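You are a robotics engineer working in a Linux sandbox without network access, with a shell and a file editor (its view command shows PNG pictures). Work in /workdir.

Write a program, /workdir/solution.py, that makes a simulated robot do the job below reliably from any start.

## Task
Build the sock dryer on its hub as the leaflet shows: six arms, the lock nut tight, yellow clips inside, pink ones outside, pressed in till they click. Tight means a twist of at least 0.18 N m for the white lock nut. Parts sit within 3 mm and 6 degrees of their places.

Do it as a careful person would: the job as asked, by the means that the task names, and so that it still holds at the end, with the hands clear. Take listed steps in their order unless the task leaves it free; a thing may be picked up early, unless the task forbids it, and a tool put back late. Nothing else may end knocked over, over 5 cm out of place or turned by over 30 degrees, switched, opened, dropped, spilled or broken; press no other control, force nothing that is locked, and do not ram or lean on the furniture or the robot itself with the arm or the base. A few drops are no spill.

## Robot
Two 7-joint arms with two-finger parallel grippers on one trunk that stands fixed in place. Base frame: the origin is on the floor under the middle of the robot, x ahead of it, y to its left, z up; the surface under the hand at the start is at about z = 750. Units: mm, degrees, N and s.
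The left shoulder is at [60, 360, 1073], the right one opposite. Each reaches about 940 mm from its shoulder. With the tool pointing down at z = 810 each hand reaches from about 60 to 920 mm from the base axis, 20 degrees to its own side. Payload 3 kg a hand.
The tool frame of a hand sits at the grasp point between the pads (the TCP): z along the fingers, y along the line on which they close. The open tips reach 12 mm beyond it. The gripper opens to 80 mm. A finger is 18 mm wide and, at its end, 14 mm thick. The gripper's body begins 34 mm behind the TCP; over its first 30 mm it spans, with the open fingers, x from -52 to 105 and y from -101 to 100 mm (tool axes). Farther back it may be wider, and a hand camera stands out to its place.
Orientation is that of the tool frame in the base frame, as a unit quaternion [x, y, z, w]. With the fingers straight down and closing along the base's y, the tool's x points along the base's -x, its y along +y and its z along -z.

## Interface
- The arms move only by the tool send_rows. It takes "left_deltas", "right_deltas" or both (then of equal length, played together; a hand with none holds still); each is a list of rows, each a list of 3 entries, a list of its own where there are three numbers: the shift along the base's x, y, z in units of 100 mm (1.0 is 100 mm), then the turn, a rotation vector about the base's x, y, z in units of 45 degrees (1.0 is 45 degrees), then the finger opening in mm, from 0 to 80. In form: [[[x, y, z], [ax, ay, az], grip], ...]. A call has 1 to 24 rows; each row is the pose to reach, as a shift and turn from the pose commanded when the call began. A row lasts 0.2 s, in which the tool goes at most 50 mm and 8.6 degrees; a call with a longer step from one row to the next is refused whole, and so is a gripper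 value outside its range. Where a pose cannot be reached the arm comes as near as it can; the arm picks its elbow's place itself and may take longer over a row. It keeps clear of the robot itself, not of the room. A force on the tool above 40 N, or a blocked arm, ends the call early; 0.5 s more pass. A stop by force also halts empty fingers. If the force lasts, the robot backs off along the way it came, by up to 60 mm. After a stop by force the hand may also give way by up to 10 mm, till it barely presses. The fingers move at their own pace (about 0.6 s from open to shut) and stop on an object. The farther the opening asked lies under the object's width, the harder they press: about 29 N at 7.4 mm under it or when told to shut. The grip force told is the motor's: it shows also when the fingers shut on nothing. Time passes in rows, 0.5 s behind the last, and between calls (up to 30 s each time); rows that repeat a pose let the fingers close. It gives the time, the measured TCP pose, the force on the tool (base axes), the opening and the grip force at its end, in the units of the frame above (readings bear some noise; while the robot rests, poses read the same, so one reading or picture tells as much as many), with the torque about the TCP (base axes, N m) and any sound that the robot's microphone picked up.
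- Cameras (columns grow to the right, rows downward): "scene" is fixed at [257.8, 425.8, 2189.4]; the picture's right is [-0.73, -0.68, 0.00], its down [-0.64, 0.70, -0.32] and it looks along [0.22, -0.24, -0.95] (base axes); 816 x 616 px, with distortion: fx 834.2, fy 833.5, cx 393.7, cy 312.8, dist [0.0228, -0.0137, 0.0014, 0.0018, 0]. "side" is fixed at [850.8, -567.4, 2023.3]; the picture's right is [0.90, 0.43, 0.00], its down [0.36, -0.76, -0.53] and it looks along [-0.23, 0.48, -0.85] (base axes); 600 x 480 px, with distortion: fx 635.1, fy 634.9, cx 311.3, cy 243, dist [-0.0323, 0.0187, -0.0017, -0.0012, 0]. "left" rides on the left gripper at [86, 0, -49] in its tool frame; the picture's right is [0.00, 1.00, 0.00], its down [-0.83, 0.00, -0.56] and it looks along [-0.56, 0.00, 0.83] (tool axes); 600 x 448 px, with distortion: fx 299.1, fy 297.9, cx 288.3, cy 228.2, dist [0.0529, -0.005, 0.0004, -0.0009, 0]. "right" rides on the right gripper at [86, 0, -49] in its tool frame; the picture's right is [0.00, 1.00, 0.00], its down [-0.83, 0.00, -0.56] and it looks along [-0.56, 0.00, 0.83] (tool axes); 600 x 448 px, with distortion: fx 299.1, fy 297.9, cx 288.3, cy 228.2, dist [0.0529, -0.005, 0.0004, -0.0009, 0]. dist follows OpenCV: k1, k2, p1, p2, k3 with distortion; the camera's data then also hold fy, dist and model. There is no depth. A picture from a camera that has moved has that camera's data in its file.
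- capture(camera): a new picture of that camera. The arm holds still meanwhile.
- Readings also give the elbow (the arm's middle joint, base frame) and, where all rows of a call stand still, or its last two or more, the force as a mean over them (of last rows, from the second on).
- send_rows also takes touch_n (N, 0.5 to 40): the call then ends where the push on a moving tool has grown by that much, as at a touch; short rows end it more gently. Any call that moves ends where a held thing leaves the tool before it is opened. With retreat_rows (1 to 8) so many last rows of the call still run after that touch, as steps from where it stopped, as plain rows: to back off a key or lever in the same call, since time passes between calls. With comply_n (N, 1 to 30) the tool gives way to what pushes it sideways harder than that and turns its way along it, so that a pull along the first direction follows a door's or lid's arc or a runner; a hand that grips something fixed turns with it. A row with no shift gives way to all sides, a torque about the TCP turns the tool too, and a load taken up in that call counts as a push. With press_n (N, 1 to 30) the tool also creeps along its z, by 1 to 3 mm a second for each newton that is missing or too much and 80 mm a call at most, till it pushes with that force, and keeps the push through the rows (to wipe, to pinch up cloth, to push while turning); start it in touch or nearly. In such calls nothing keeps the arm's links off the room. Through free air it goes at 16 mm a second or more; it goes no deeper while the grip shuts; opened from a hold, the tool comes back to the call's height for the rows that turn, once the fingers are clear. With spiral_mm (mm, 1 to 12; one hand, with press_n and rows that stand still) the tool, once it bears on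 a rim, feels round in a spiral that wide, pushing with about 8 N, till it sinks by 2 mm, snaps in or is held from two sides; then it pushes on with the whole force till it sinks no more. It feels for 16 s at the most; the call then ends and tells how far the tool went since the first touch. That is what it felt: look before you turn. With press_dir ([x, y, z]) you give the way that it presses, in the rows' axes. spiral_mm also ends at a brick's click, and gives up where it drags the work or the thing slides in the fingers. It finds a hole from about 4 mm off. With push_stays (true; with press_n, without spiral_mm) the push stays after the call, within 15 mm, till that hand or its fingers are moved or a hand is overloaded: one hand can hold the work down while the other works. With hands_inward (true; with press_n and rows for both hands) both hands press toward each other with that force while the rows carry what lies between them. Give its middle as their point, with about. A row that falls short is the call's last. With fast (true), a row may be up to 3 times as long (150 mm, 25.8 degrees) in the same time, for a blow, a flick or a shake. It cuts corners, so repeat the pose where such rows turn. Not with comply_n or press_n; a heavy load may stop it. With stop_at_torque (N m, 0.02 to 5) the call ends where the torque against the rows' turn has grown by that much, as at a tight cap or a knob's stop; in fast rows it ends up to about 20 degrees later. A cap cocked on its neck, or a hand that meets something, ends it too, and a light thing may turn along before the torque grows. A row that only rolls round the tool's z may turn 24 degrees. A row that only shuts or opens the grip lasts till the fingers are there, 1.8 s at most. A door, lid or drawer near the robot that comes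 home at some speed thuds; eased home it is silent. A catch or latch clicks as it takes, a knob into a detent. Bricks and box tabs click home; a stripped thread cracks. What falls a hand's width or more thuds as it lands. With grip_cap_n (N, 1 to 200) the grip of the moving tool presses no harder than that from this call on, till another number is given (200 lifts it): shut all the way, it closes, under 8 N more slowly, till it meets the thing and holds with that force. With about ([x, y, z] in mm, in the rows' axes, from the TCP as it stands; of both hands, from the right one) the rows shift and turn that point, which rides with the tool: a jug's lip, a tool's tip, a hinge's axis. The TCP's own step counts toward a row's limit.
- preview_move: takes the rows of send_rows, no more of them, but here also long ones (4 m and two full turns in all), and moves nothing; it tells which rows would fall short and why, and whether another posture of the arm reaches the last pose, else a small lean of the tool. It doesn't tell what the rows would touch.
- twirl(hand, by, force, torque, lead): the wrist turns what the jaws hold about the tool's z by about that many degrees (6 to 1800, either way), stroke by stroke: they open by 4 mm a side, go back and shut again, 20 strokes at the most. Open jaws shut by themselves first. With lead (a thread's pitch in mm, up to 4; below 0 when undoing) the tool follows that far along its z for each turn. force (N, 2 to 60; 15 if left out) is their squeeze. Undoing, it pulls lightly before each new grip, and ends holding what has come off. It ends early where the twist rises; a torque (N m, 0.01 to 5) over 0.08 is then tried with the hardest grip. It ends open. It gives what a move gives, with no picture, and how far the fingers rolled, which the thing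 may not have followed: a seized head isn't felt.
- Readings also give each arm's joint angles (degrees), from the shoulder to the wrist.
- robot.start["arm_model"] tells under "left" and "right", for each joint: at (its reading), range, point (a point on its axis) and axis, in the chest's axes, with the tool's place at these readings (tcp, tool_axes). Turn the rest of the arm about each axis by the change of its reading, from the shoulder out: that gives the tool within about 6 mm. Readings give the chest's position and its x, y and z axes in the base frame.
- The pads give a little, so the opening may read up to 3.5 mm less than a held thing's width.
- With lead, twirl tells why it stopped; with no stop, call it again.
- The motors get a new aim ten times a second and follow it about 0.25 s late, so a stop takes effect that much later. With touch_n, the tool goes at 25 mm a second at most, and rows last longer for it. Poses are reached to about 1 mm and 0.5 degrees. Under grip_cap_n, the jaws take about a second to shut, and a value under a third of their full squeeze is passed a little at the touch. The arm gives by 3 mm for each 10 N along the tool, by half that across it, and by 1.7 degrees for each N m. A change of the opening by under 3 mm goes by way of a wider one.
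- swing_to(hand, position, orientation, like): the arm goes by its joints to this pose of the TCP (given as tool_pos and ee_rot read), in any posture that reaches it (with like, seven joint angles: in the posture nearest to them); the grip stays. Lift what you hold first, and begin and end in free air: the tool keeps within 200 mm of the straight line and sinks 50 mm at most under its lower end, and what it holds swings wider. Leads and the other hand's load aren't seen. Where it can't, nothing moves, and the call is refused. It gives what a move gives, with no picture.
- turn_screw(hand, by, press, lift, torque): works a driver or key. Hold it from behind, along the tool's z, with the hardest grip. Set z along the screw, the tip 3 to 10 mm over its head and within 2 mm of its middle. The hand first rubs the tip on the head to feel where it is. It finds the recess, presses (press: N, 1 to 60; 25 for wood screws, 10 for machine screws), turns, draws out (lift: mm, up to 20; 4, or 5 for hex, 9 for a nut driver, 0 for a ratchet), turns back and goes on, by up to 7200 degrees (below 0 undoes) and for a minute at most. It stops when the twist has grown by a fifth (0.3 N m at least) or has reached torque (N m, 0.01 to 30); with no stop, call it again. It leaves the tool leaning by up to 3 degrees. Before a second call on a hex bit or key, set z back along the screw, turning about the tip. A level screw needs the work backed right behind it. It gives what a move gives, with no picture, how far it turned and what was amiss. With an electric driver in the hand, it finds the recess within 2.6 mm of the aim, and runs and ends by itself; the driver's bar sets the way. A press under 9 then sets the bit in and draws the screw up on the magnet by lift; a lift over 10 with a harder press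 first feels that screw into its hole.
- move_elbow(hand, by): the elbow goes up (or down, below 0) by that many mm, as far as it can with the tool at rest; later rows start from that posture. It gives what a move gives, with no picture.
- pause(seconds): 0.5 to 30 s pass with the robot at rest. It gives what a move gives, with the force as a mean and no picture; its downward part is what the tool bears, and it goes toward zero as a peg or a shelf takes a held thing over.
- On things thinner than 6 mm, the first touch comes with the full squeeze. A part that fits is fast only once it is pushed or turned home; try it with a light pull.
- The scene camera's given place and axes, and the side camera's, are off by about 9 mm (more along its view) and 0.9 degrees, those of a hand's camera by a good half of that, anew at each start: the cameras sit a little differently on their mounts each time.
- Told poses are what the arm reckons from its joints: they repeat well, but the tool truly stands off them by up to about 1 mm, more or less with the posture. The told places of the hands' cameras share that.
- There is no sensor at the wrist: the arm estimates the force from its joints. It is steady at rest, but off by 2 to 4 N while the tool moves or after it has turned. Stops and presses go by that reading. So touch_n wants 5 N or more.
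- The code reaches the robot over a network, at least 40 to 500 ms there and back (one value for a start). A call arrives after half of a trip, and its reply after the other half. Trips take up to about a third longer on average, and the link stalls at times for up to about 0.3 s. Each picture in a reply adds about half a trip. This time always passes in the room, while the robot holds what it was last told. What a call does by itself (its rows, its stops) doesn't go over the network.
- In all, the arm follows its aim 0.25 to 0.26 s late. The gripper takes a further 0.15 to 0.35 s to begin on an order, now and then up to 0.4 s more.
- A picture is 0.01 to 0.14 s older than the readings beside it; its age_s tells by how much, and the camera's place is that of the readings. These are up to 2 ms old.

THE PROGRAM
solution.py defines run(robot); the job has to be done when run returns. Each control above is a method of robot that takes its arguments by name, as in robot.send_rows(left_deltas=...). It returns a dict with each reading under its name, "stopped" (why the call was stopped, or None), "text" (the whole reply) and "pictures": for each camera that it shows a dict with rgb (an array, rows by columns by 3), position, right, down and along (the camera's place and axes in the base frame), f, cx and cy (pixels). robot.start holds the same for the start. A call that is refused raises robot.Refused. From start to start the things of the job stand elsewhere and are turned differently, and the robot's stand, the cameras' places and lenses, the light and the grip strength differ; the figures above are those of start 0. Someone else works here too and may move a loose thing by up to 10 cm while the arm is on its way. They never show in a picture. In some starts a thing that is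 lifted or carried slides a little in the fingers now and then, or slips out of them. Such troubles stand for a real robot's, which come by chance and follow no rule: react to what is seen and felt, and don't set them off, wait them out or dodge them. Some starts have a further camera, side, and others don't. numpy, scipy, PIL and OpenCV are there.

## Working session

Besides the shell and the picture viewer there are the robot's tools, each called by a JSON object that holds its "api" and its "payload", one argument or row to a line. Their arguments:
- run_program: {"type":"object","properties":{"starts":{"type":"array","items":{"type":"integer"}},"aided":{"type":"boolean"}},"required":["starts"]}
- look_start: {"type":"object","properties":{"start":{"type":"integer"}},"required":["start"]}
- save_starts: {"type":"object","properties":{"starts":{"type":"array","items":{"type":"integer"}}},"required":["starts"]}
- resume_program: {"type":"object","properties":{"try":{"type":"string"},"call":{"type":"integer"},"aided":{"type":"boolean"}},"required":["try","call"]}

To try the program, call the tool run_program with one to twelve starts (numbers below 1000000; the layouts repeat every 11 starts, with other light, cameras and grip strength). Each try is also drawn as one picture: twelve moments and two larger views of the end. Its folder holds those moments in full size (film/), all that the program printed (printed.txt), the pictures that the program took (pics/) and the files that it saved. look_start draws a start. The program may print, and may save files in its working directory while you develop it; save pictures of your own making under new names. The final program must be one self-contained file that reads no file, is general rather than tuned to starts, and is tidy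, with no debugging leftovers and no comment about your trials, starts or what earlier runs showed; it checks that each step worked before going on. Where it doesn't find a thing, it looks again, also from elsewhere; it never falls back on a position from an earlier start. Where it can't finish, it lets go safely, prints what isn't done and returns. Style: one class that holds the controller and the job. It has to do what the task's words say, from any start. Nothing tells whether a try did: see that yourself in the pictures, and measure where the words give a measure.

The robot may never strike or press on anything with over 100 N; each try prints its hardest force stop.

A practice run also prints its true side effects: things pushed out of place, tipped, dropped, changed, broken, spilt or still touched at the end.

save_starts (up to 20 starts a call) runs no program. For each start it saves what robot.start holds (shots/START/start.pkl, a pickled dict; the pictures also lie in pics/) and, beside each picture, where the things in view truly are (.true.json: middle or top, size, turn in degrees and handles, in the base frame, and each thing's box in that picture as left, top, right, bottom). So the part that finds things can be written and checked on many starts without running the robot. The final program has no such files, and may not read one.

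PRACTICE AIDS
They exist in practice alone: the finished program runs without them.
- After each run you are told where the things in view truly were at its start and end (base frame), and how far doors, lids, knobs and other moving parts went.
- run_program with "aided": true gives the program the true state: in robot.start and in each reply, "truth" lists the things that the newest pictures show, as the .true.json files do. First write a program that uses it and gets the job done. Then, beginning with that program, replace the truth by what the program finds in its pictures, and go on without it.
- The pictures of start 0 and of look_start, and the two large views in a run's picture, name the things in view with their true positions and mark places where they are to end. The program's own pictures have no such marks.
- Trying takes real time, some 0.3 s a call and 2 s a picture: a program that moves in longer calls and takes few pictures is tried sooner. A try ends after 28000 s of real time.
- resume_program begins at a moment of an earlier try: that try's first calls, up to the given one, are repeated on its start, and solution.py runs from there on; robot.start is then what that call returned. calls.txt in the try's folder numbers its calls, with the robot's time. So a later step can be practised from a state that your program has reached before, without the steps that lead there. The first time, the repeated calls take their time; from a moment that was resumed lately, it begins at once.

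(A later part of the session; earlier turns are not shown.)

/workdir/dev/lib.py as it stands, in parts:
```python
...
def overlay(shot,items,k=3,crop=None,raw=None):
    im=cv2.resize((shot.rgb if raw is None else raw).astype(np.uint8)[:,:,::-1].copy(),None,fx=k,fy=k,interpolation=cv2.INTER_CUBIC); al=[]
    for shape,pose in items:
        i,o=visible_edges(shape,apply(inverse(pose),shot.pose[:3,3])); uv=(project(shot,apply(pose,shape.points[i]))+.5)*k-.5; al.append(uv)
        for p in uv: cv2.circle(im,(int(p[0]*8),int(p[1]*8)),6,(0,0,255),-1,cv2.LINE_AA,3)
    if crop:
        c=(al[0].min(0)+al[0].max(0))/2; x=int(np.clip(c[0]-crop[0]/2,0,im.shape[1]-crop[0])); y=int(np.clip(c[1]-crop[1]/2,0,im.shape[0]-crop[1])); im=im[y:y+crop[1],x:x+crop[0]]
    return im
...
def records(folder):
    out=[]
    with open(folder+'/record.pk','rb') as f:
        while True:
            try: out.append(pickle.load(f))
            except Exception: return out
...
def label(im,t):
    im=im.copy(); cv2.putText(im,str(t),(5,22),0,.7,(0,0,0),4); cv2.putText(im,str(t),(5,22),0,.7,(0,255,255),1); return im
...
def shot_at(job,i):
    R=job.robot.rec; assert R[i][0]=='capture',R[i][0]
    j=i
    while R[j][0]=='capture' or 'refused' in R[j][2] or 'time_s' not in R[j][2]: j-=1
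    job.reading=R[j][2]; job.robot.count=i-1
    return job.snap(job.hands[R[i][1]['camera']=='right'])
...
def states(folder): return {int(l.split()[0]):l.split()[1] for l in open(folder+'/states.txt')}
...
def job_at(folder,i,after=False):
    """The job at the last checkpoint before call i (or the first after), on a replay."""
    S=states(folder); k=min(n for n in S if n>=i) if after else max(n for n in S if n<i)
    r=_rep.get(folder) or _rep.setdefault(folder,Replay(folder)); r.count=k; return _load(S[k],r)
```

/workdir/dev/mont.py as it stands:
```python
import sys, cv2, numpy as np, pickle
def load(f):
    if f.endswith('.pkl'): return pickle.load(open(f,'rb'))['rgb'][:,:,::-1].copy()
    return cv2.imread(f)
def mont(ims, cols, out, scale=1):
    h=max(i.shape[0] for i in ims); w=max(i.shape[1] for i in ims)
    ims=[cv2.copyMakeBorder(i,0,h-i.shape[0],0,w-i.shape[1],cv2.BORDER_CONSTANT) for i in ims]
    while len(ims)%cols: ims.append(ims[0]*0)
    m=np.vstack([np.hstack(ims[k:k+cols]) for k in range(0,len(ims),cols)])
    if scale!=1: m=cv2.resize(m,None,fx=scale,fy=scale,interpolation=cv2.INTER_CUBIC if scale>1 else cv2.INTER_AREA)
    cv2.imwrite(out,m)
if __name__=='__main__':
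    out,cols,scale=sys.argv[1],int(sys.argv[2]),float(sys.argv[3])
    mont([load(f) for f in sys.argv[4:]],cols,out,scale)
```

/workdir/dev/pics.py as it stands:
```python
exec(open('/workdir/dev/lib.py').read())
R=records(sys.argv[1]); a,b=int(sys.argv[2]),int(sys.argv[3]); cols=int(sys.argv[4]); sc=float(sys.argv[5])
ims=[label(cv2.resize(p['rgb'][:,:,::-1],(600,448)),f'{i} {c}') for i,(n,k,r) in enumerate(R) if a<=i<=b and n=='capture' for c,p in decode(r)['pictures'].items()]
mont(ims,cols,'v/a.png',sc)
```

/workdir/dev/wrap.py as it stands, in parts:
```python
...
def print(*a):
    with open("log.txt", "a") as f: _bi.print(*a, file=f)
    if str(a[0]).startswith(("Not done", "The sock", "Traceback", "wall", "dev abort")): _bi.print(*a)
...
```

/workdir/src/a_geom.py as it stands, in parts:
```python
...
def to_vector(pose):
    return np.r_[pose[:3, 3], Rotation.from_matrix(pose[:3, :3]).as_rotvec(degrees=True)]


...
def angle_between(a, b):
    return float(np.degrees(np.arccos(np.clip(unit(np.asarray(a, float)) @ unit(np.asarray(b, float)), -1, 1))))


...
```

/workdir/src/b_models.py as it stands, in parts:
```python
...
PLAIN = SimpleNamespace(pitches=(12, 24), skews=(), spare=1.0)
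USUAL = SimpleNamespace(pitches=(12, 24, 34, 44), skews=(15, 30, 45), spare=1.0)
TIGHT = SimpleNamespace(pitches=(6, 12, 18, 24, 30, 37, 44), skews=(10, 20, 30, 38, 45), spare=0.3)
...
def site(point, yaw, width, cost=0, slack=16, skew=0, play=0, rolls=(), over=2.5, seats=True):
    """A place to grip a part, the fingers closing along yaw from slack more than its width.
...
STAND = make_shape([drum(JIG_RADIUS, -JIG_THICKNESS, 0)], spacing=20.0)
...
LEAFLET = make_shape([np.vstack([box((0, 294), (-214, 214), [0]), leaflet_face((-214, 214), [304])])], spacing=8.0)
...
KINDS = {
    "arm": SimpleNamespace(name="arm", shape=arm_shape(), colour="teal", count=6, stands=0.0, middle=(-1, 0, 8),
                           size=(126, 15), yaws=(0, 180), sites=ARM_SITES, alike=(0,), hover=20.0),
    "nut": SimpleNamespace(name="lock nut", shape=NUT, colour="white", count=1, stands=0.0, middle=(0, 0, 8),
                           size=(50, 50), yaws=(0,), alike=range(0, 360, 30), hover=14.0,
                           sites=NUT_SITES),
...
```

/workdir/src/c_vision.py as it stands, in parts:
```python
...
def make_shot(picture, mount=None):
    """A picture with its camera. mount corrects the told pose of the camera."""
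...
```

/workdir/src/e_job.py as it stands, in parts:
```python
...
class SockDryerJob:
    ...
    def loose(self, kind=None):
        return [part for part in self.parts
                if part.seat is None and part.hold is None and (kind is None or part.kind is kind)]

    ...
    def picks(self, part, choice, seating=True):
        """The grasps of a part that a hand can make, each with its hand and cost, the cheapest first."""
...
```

View /workdir/v/a.png

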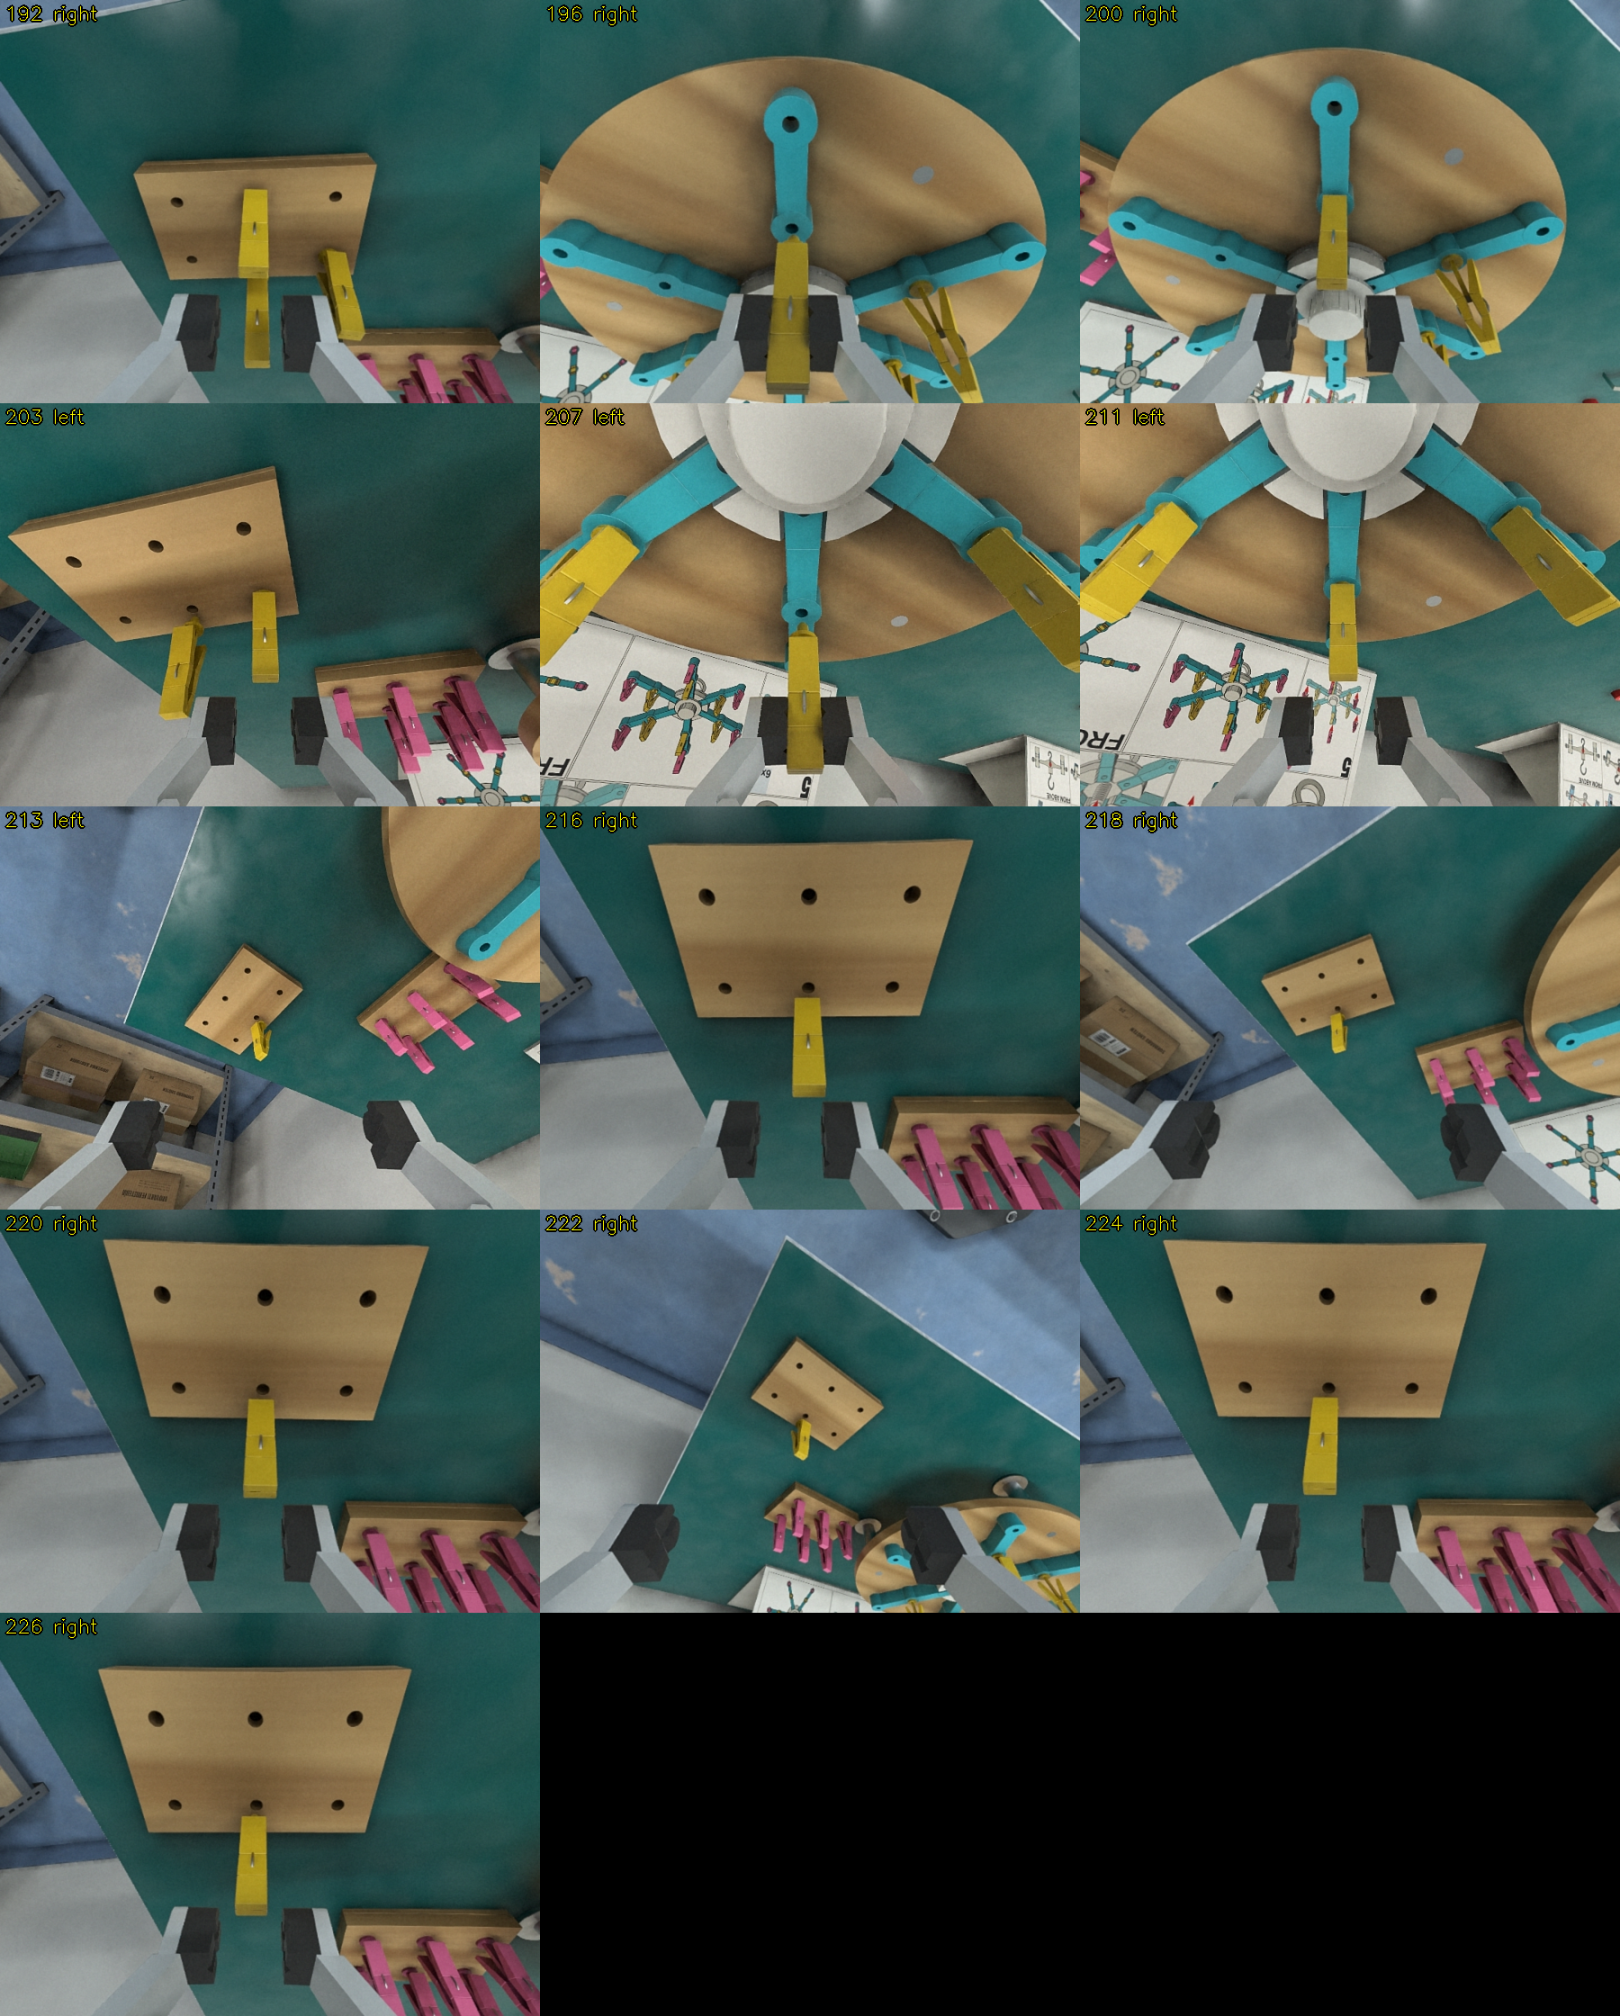

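```bash
cd /workdir; cat > /tmp/t.py <<'E'
exec(open('/workdir/dev/lib.py').read())
for run,ids in (('runs/011_start18',(46,47)),('runs/011_start21',(230,231))):
    R=records(run)
    for i in ids:
        n,k,r=R[i]; print(run,i,[l for l in r['text'].split('\n') if not l.startswith(('left_','right_','chest'))])
    n,k,r=R[ids[0]]; d=k.get('left_deltas') or k.get('right_deltas')
    h='left' if 'left_deltas' in k else 'right'
    print(np.array([np.r_[np.array(x[0])*100+R[ids[0]-1][2][h+'_tool_pos'],np.array(x[1])*45] for x in d]).round())
R=records('runs/011_start18')
for i in (43,48,50):
    print(i,[(t['name'],np.round(t['centre']).tolist()) for t in R[i][2].get('truth',[]) if 'arm' in t['name']] if isinstance(R[i][2].get('truth'),list) else R[i][2].get('truth'))
E
python3 /tmp/t.py | cut -c1-900; python3 dev/pics.py runs/011_start18 43 50 3 0.9; ls runs/011_start18 runs/011_start18/film
```

```text
runs/011_start18 46 ['time_s: 108.2', "left joints allow a turn about the tool's z of: [170.0, -150.0]", 'stopped in row 24 (left hand): the held thing left the tool; the commanded pose is now the measured one']
runs/011_start18 47 ['time_s: 110.8', "left joints allow a turn about the tool's z of: [230.0, -200.0]"]
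[[ 329.  408.  819.   -0.    0.    0.]
 [ 341.  412.  849.   -0.    0.    0.]
 [ 354.  416.  879.   -0.    0.    0.]
 [ 360.  418.  894.   -0.    0.    0.]
 [ 360.  410.  894.   -0.    0.   -3.]
 [ 360.  393.  894.   -0.    0.  -10.]
 [ 359.  376.  894.   -0.    0.  -17.]
 [ 357.  360.  894.   -0.    0.  -24.]
 [ 355.  344.  894.   -0.    0.  -31.]
 [ 352.  329.  894.   -0.    0.  -38.]
 [ 349.  314.  894.   -0.    0.  -45.]
 [ 346.  300.  894.   -0.    0.  -52.]
 [ 343.  287.  894.   -0.    0.  -59.]
 [ 339.  275.  894.   -0.    0.  -66.]
 [ 339.  261.  894.   -0.    0.  -73.]
 [ 340.  248.  894.   -0.    0.  -80.]
 [ 342.  234.  894.   -0.    0.  -87.]
 [ 343.  220.  894.   -0.    0.  -94.]
 [ 345.  206.  894.    0.    0. -101.]
 [ 347.  192.  894.    0.    0. -108.]
 [ 348.  179.  894.    0.    0. -115.]
 [ 350.  165.  894.    0.    0. -122.]
 [ 351.  151.  894.    0.    0. -129.]
 [ 353.  137.  894.    0.    0. -136.]]
runs/011_start21 230 ['time_s: 719.5', "right joints allow a turn about the tool's z of: [310.0, -40.0]", 'stopped in row 13 (right hand): the held thing left the tool; the commanded pose is now the measured one']
runs/011_start21 231 ['time_s: 725.3', "right joints allow a turn about the tool's z of: [230.0, -230.0]"]
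[[ 830. -300.  867.    0.    0.   -0.]
 [ 830. -300.  904.    0.    0.   -0.]
 [ 830. -300.  923.    0.    0.   -0.]
 [ 828. -280.  923.   -0.   -0.    4.]
 [ 823. -240.  923.   -0.   -0.   11.]
 [ 817. -200.  923.   -0.   -0.   18.]
 [ 812. -160.  923.   -0.   -0.   25.]
 [ 807. -120.  923.   -0.   -0.   32.]
 [ 801.  -80.  923.   -0.   -0.   39.]
 [ 796.  -40.  923.   -0.   -0.   46.]
 [ 791.   -0.  923.   -0.   -0.   53.]
 [ 788.   20.  923.   -0.   -0.   56.]
 [ 788.   20.  903.   -0.   -0.   56.]]
43 [('teal dryer arm', [347.0, 94.0, 836.0]), ('teal dryer arm', [371.0, 269.0, 758.0]), ('teal dryer arm', [326.0, 410.0, 758.0]), ('teal dryer arm', [576.0, 295.0, 758.0]), ('teal dryer arm', [580.0, 147.0, 758.0]), ('teal dryer arm', [569.0, 375.0, 758.0])]
48 [('teal dryer arm', [347.0, 94.0, 836.0]), ('teal dryer arm', [371.0, 269.0, 758.0]), ('teal dryer arm', [480.0, 280.0, 761.0]), ('teal dryer arm', [576.0, 295.0, 758.0]), ('teal dryer arm', [580.0, 147.0, 758.0]), ('teal dryer arm', [569.0, 375.0, 758.0])]
50 [('teal dryer arm', [347.0, 94.0, 836.0]), ('teal dryer arm', [371.0, 269.0, 758.0]), ('teal dryer arm', [480.0, 280.0, 761.0]), ('teal dryer arm', [576.0, 295.0, 758.0]), ('teal dryer arm', [580.0, 147.0, 758.0]), ('teal dryer arm', [569.0, 375.0, 758.0])]
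runs/011_start18:
calls.txt
film
film.png
log.txt
pics
printed.txt
record.pk
solution.py
states.txt

runs/011_start18/film:
00_0s.png
01_21s.png
02_43s.png
03_63s.png
04_83s.png
05_102s.png
06_134s.png
07_164s.png
08_232s.png
09_280s.png
10_346s.png
11_390s.png
```

View /workdir/v/a.png

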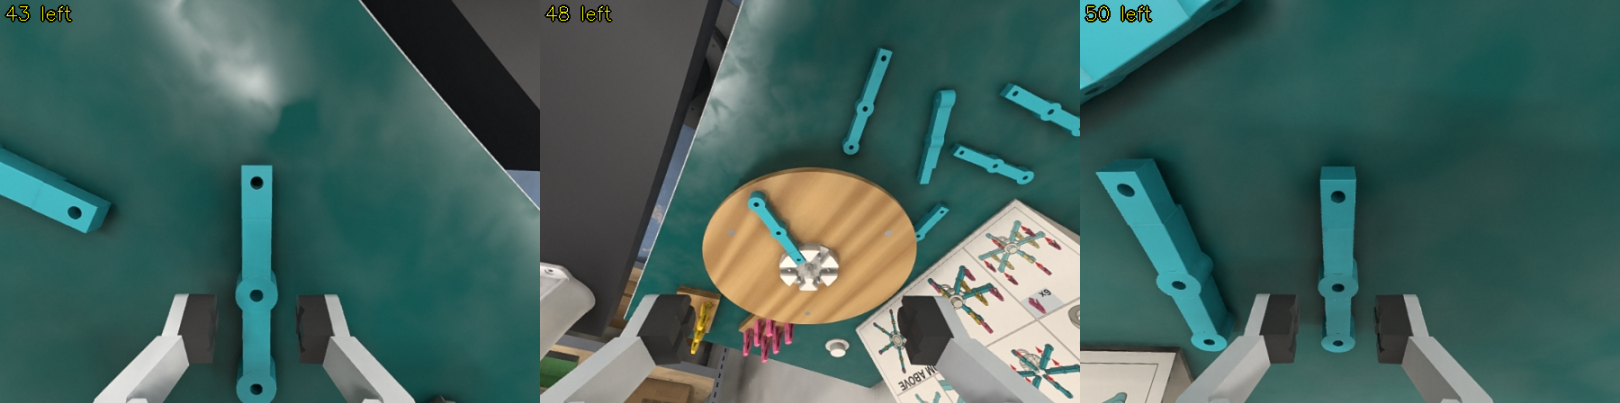

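```bash
cd /workdir; cat > /tmp/t.py <<'E'
exec(open('/workdir/dev/lib.py').read())
for run in ('runs/011_start18','runs/010_start7','runs/011_start19','runs/011_start13'):
    if not os.path.exists(run+'/states.txt'): print(run,'no states'); continue
    S=sorted(states(run))
    for k in S[1:7]:
        job=job_at(run,k+1)
        if k==S[1]: print(run,'jig',to_vector(job.jig).round(),'leaf',to_vector(job.leaflet).round(), [h.chain.points[0].round() for h in job.hands])
        out=[]
        for p in job.loose(KINDS['arm']):
            pk=job.picks(p,PLAIN)
            if pk and pk[0].cost<45: continue
            r=[]
            for ch in (USUAL,TIGHT):
                pk=job.picks(p,ch,False); r.append([(round(q.cost),q.hand.name[0],q.grasp.site.point[0],q.grasp.twist) for q in pk[:2]])
            out.append((to_vector(p.pose)[[0,1,5]].round(),r))
        print(k,out)
print(job.hands[0].chain.limits)
E
time python3 /tmp/t.py | cut -c1-400; grep -E "PLAN arm|SHOVE|leaflet" runs/010_start7/log.txt | cut -c1-200
```

```text
runs/011_start18 jig [420.  50. 828.   0.   0.  30.] leaf [670.  53. 750.   0.   0.   3.] [array([  60.,  360., 1073.]), array([  60., -360., 1073.])]
31 [(array([580., 146., -85.]), [[], []]), (array([226., 203., 129.]), [[(63, 'l', 26, 0), (84, 'l', 26, 15)], [(66, 'l', 0, 0), (69, 'l', 0, 10)]])]
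41 [(array([580., 146., -85.]), [[], []])]
46 [(array([580., 146., -85.]), [[], []])]
58 [(array([580., 146., -85.]), [[], []])]
68 [(array([580., 146., -85.]), [[], []])]
78 [(array([580., 146., -85.]), [[], []])]
runs/010_start7 jig [420.  50. 828.   0.   0. -30.] leaf [673.  65. 750.   0.   0.   1.] [array([  60.,  360., 1073.]), array([  60., -360., 1073.])]
33 [(array([226., 203., 130.]), [[(64, 'l', 26, 0), (84, 'l', 26, 15)], [(67, 'l', 0, 0), (70, 'l', 0, 10)]]), (array([580., 146., -85.]), [[(88, 'l', -50, 15)], [(94, 'l', -50, 10), (96, 'l', -50, 10)]])]
42 [(array([580., 146., -85.]), [[(88, 'l', -50, 15)], [(94, 'l', -50, 10), (96, 'l', -50, 10)]])]
52 [(array([580., 146., -85.]), [[(88, 'l', -50, 15)], [(94, 'l', -50, 10), (96, 'l', -50, 10)]])]
62 [(array([580., 146., -85.]), [[(88, 'l', -50, 15)], [(94, 'l', -50, 10), (96, 'l', -50, 10)]])]
71 [(array([580., 146., -85.]), [[(88, 'l', -50, 15), (114, 'l', -24, 45)], [(84, 'l', -50, 20), (91, 'l', -50, 20)]])]
80 [(array([580., 146., -85.]), [[(88, 'l', -50, 15), (114, 'l', -24, 45)], [(84, 'l', -50, 20), (91, 'l', -50, 20)]])]
runs/011_start19 jig [ 720. -101.  828.    0.    0.   35.] leaf [939.   0. 750.   0.   0.  14.] [array([  60.,  360., 1073.]), array([  60., -360., 1073.])]
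31 [(array([813., 208.,  95.]), [[(40, 'l', 26, 0), (41, 'l', 26, 0)], [(34, 'l', 26, 0), (35, 'l', 26, 10)]]), (array([537., -85., -99.]), [[], [(185, 'l', 0, 45)]])]
44 [(array([537., -85., -99.]), [[], [(177, 'l', 0, 45)]])]
55 [(array([537., -85., -99.]), [[], [(177, 'l', 0, 45)]])]
66 [(array([537., -85., -99.]), [[], [(177, 'l', 0, 45)]])]
79 [(array([537., -85., -99.]), [[], [(185, 'l', 0, 45)]])]
90 [(array([537., -85., -99.]), [[], [(185, 'l', 0, 45)]])]
runs/011_start13 jig [669. -50. 828.   0.   0.  30.] leaf [ 935. -135.  750.    0.    0.    0.] [array([  60.,  360., 1073.]), array([  60., -360., 1073.])]
28 [(array([ 707.,  162., -169.]), [[(50, 'l', -24, 15), (52, 'l', -50, 15)], [(48, 'l', -24, 20), (48, 'l', -24, 20)]]), (array([838.,  85., -24.]), [[], []])]
40 [(array([838.,  85., -24.]), [[], []])]
50 [(array([838.,  85., -24.]), [[], []])]
60 [(array([838.,  85., -24.]), [[], []])]
70 [(array([838.,  85., -24.]), [[], []])]
80 [(array([838.,  85., -24.]), [[], []])]
[[-164.  164.]
 [ -99.   99.]
 [-164.  164.]
 [   6.  174.]
 [-164.  164.]
 [ -33.  179.]
 [-209.  119.]]
real	1m24.554s
user	1m24.063s
sys	0m0.212s
grep: runs/010_start7/log.txt: No such file or directory
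```

```bash
cd /workdir; cat > /tmp/t2.py <<'E'
exec(open('/workdir/dev/lib.py').read())
run='runs/011_start18'
ims=[]
for i in (80,84,119,123):
    job=job_at(run,i); s=shot_at(job,i)
    ims.append(label(overlay(s,[(LEAFLET,job.leaflet),(STAND,job.jig)],k=1),i))
p=job.robot.start['pictures']['scene']; s=make_shot(p)
ims.append(cv2.resize(overlay(s,[(LEAFLET,job.leaflet)],k=1),(600,448)))
ims.append(cv2.resize(cv2.imread(run+'/film/11_390s.png'),(600,448)))
mont(ims,3,'v/a.png',1)
E
python3 /tmp/t2.py
```

```text
(no output)
```

View /workdir/v/a.png

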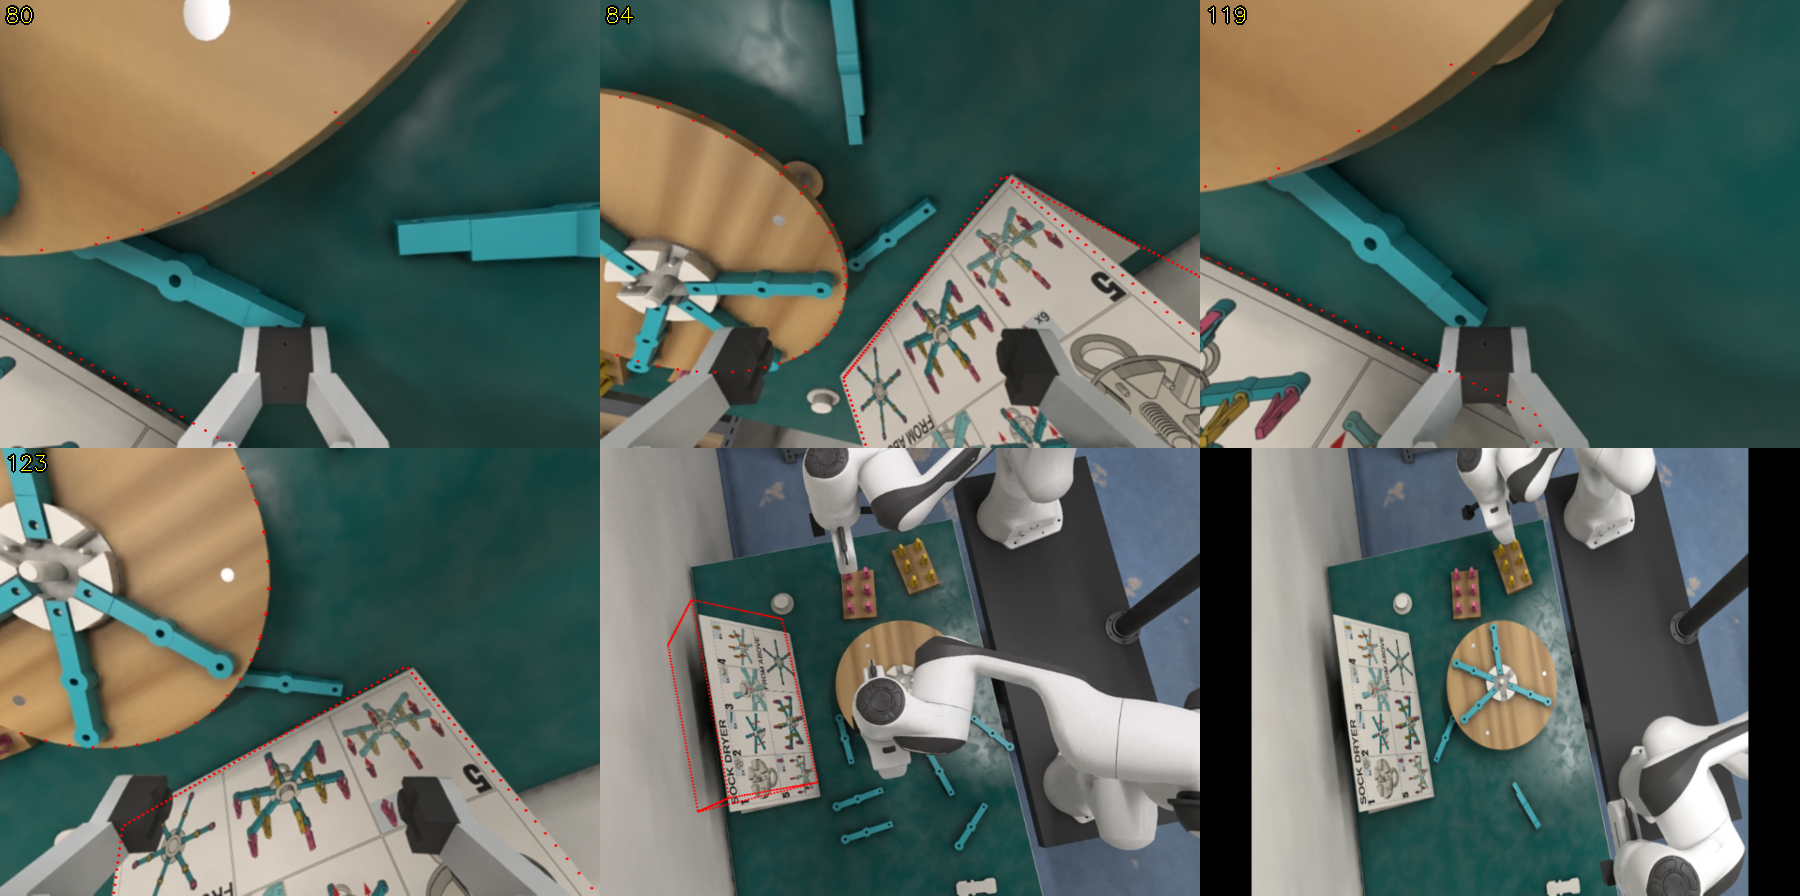

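```bash
cd /workdir; for s in 12 13 14 15 16 17 19 20 21 3; do echo "== $s: looks in survey $(awk '/PLAN/{exit} /\] look/' runs/011_start$s/log.txt | wc -l)"; awk '/PLAN/{p=1} p && /found|again/' runs/011_start$s/log.txt | cut -c1-150 | head -8; done
cat > /tmp/t.py <<'E'
exec(open('/workdir/dev/lib.py').read())
job=job_at('runs/011_start18',42)
p=[p for p in job.loose(KINDS['arm']) if abs(p.pose[1,3]-146)<5][0]
wo=job.way_out
def w(part,g,o):
    r=wo(part,g,o); print('way_out',g.site.point,g.twist,round(angle_between(g.pose[:3,2],(0,0,-1))),r is not None); return r
job.way_out=w
print(len(job.picks(p,TIGHT,False)))
E
python3 /tmp/t.py; cat dev/fake.py
```

```text
== 12: looks in survey 0
== 13: looks in survey 0
[87 214s]    found arm [844.  96. 750.   0.  -0. -77.] score 0.88 d 336
[144 534s]    again pink clip [ 720. -277.  766.   -0.   -0.   -8.] score 0.55 view 0.92 d 321 moved [ 2.85 10.55]
== 14: looks in survey 0
== 15: looks in survey 0
[150 478s]    again pink clip [ 672. -198.  766.   -0.    0.  175.] score 0.53 view 0.98 d 252 moved [  2.81 175.46]
    [156] send_rows: stopped in row 3 (left hand): it sank and bears again, or is held from two sides | the left tool went since the first touch: [0.5
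[162 509s]    again pink clip [ 670. -156.  766.    0.   -0.  -12.] score 0.44 view 0.96 d 135 moved [0.36 0.36]
[162 509s]    found pink clip [ 670. -156.  766.    0.   -0.  -11.] score 0.71 d 161
== 16: looks in survey 0
[99 214s]    again pink clip [ 647. -294.  766.    0.   -0.  102.] score 0.04 view 0.94 d 471 moved [ 4.53 89.31]
[99 214s]    again yellow clip [ 522. -279.  766.    0.   -0.   55.] score 0.13 view 0.83 d 514 moved [ 8.48 56.77]
[130 468s]    found yellow clip [ 515. -278.  766.    0.    0.    3.] score 0.66 d 274
[130 468s]    found pink clip [ 650. -297.  766.    0.   -0.    9.] score 0.73 d 327
[132 474s]    again pink clip [ 607. -314.  766.    0.    0.   12.] score 0.46 view 0.89 d 145 moved [0.99 5.35]
[142 493s]    again pink clip [ 648. -298.  766.   -0.   -0.   14.] score 0.5 view 0.9 d 254 moved [2.4  4.73]
[152 514s]    found pink clip [ 607. -315.  766.    0.   -0.    8.] score 0.73 d 214
== 17: looks in survey 3
== 19: looks in survey 1
[35 89s]    again arm [540. -72. 750.  -0.   0.  83.] score 0.38 view 0.72 d 514 moved [ 13.16 178.35]
    [52] send_rows: stopped in row 3 (left hand): it sank and bears again, or is held from two sides | the left tool went since the first touch: [-2.2
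    [63] send_rows: stopped in row 3 (left hand): it sank and bears again, or is held from two sides | the left tool went since the first touch: [1.4,
    [76] send_rows: stopped in row 3 (right hand): it sank and bears again, or is held from two sides | the right tool went since the first touch: [-1
    [87] send_rows: stopped in row 3 (right hand): it sank and bears again, or is held from two sides | the right tool went since the first touch: [-2
== 20: looks in survey 0
[43 96s]    again arm [569. 345. 750.   0.  -0. -26.] score 0.0 view 1.0 d 106 moved [  1.23 176.46]
[45 99s]    found arm [501. 382. 750.  -0.   0. 159.] score 0.93 d 293
    [153] send_rows: stopped in row 3 (right hand): it sank and bears again, or is held from two sides | the right tool went since the first touch: [-
[168 536s]    again pink clip [ 718. -286.  766.   -0.   -0. -173.] score 0.54 view 0.63 d 345 moved [0.63 0.34]
== 21: looks in survey 13
Planning anew: no further pink clip was found.
Planning anew: no further pink clip was found.
Planning anew: no further pink clip was found.
Planning anew: no further pink clip was found.
Planning anew: no further pink clip was found.
Planning anew: no further pink clip was found.
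== 3: looks in survey 0
way_out (-24, 0, 11.7) 45 18 False
way_out (0, 0, 11.7) 45 18 False
way_out (0, 0, 11.7) 45 18 False
0
"""Offline stand-in robot with a crude renderer: only to catch logic errors. fake.py LAYOUT [event@n ...]"""
import sys; _argv=sys.argv; __name__='x'; exec(open('/workdir/dev/simplan.py').read())
COL={'teal':(45,140,160),'yellow':(200,170,40),'pink':(210,90,130),'white':(200,200,200)}
class Fake(Ideal):
    def __init__(self,i,events):
        super().__init__(i); w=world(i); self.w=w; self.things=w.parts; self.held={h:None for h in HANDS}; self.open={h:80. for h in HANDS}; self.events=events; self.grips=0; self.t=0
        self.cam={h:inverse(self.T[h])@make_shot(self.start['pictures'][h]).told for h in HANDS}; self.rays={}; self.rng=np.random.default_rng(i)
        for p in self.things: p.on=None
    def seats(self,kind):
        if kind.name=='arm': return [self.w.jig@turn('z',a)@shift(85) for a in range(0,360,60)]
        if kind.name=='lock nut': return [self.w.jig@shift(z=30.4)]
        return [p.pose@shift(a,0,ARM_TOP) for p in self.things if p.kind.name=='arm' and p.on for a in (0,52)]
    def drop(self,p):
        f=self.w.floor(apply(p.pose,p.kind.middle)); xy=p.pose[:2,3]+self.rng.uniform(-25,25,2); y=turn('z',self.rng.uniform(0,360))
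        if p.kind.stands: p.pose=shift(*xy,f+6.2)@y@turn('x',90)
        else: p.pose=shift(*xy,f)@y
        print('      ** dropped',p.kind.name,to_vector(p.pose).round())
    def reply(self,h,stopped=None,heard=''):
        T=self.T[h]; J,ok=postures(self.C[h],[T],0)
        self.r={**self.r,'pictures':{},'text':'','stopped':stopped,'heard':heard,'time_s':self.t,h+'_tool_pos':T[:3,3].tolist(),h+'_ee_rot':Rotation.from_matrix(T[:3,:3]).as_quat().tolist(),h+'_opening':self.open[h],h+'_finger_force':26*(self.held[h] is not None or self.open[h]<1),h+'_joint angles':J[0].tolist()}
        return self.r
    def fingers(self,h,g):
        T=self.T[h]
        if self.held[h] and g>self.open[h]+1:
            p=self.held[h][0]; self.held[h]=None
            p.on=any(np.linalg.norm((s-p.pose)[:3,3])<2.5 for s in self.seats(p.kind)) or p.on
            if not p.on and not p.kind.stands: p.pose=shift(*p.pose[:2,3],self.w.floor(p.pose[:3,3]))@turn('z',bearing(p.pose[:,0]))
            if p.kind.stands and not p.on and abs(p.pose[2,3]-766)>2: self.drop(p)
        if self.held[h]: return
        if g<1 and self.open[h]>1:
            for p in self.things:
                L=apply(inverse(T)@p.pose,p.kind.shape.points); L=L[(abs(L[:,0])<9)&(abs(L[:,1])<self.open[h]/2+1)&(L[:,2]<12)&(L[:,2]>-12)]
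                if len(L)>3:
                    self.grips+=1; hold=inverse(T)@p.pose
                    if p.kind.name=='arm':
                        y=inverse(p.pose)[:3,:3]@T[:3,1]; c=shift(*apply(T,(0,0,3))); hold=inverse(T)@c@turn('z',wrap(bearing(y)-90,180))@inverse(c)@p.pose
                        L=apply(hold,p.kind.shape.points); L=L[(abs(L[:,0])<9)&(L[:,2]<12)]
                    self.held[h]=[p,hold]; self.open[h]=np.ptp(L[:,1])-.7; return
        self.open[h]=g
    def send_rows(self,**kw):
        h='left' if 'left_deltas' in kw else 'right'; T0=self.T[h]; r=self.r; super().send_rows(**kw); self.r=r; self.T[h]=T0; self.t+=.7
        ev=self.events.get(self.grips)
        if self.held[h] and ev in('slide','slip') and len(kw[h+'_deltas'])>6:
            self.events.pop(self.grips); p=self.held[h][0]; print('      **',ev)
            if ev=='slide': self.held[h][1]=PAD@turn('y',7)@shift(3,0,3)@inverse(PAD)@self.held[h][1]
            else: self.held[h]=None; self.open[h]=0; self.drop(p)
        for d,a,g in kw[h+'_deltas']:
            T=from_vector(np.r_[0,0,0,np.array(a)*45])@T0; T[:3,3]=T0[:3,3]+np.array(d)*100; self.T[h]=T; self.t+=.2
            if self.events.get(self.grips+1)=='move' and not self.held[h]:
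                for p in self.things:
                    if not p.on and not p.kind.stands and np.linalg.norm((p.pose-T)[:3,3])<90 and self.events.pop(self.grips+1,0): p.pose=shift(-60,50*np.sign(p.pose[1,3]))@p.pose@turn('z',20); print('      ** moved')
            if self.held[h]:
                p,hold=self.held[h]; p.pose=T@hold
                for s in self.seats(p.kind) if 'touch_n' in kw or 'press_n' in kw else ():
                    pin=(-56,0,0) if p.kind.name=='arm' else (0,0,0); e=apply(p.pose,pin)-apply(s,pin); off=np.hypot(*e[:2])
                    if 'spiral_mm' in kw and off<5 or off<1 and e[2]<0:
                        self.T[h]=shift(*-e)@T; p.pose=self.T[h]@hold; return self.reply(h,'touch','snap' if p.kind.stands else '')
                    rim=0 if p.kind.name=='lock nut' else 9
                    if 1<=off<9 and e[2]<rim:
                        self.T[h]=shift(z=rim-e[2])@T; p.pose=self.T[h]@hold; return self.reply(h,'touch')
            self.fingers(h,g)
        return self.reply(h)
    def twirl(self,hand,by,lead,torque=None):
        self.count+=1; self.t+=abs(by)/12; self.fingers(hand,54); n=[p for p in self.things if p.kind.name=='lock nut'][0]
        z=n.pose[2,3]-828-by/144; n.pose=self.w.jig@shift(z=max(z,15.4)); self.T[hand]=shift(z=-by/300)@self.T[hand]
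        if z<15.4:
            for p in self.things:
                if p.kind.name=='arm' and p.on: p.pose=swung(p.pose,self.rng.uniform(1,2.6))
        return self.reply(hand,'the twist at the wrist rose to the torque asked for' if z<15.4 else None)
    def move_elbow(self,hand,by): return self.reply(hand)
    def capture(self,camera):
        self.count+=1; C=self.T[camera]@self.cam[camera]; p={**self.start['pictures'][camera],'position':C[:3,3],'right':C[:3,0],'down':C[:3,1],'along':C[:3,2]}; s=make_shot(p); H,W=s.hidden.shape
        if camera not in self.rays: self.rays[camera]=(sight_lines(s,np.stack(np.meshgrid(np.arange(W),np.arange(H)),-1))@C[:3,:3]).reshape(H,W,3)
        im=np.empty((H,W,3),np.float32); im[:]=(25,75,72); Z=np.full((H,W),np.inf)
        for shape,pose,col in [(q.kind.shape,q.pose,COL[q.kind.colour]) for q in self.things]+[(HUB,self.w.jig,COL['white']),(LEAFLET,self.w.leaflet,COL['white'])]:
            eye=apply(inverse(pose),C[:3,3]); R=(inverse(pose)@C)[:3,:3]
            for corners,faces in zip(shape.solids,shape.planes):
                m=silhouette(s,SimpleNamespace(solids=[corners]),pose,1)>0 if shape is not LEAFLET else shadow(s,shape,pose)>0
                if not m.any(): continue
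                d=self.rays[camera][m]@R.T; t=entry(faces,eye,eye+d); ok=t<Z[m]; idx=tuple(a[ok] for a in np.nonzero(m))
                if not ok.any(): continue
                P=eye+d[ok]*t[ok,None]; n=faces[(P@faces[:,:3].T+faces[:,3]).argmax(1),:3]@pose[:3,:3].T
                Z[idx]=t[ok]; im[idx]=np.outer((.72+.28*(n@[.3,.2,.93]))*(1-.25*(P[:,2]<4.2)*(shape is HUB)),col)
        D=self.rays[camera]@C[:3,:3].T
        for z in np.linspace(828,816,9):
            t=(z-C[2,3])/np.minimum(D[...,2],-1e-6); m=(np.linalg.norm(C[:2,3]+D[...,:2]*t[...,None]-self.w.jig[:2,3],axis=2)<157)&(t<Z)&(t>0); Z[m]=t[m]; im[m]=np.array((175,140,90))*(1 if z==828 else .7)
        return {'pictures':{camera:{**p,'rgb':im.astype(np.uint8)}},'text':'','stopped':None}
if len(_argv)>1:
    robot=Fake(int(_argv[1]),{int(a.split('@')[1]):a.split('@')[0] for a in _argv[2:]}); job=SockDryerJob(robot); job.checkpoint=lambda:None; t=time.time(); job.build(); print('cpu',round(time.time()-t),'sim',round(robot.t))
```

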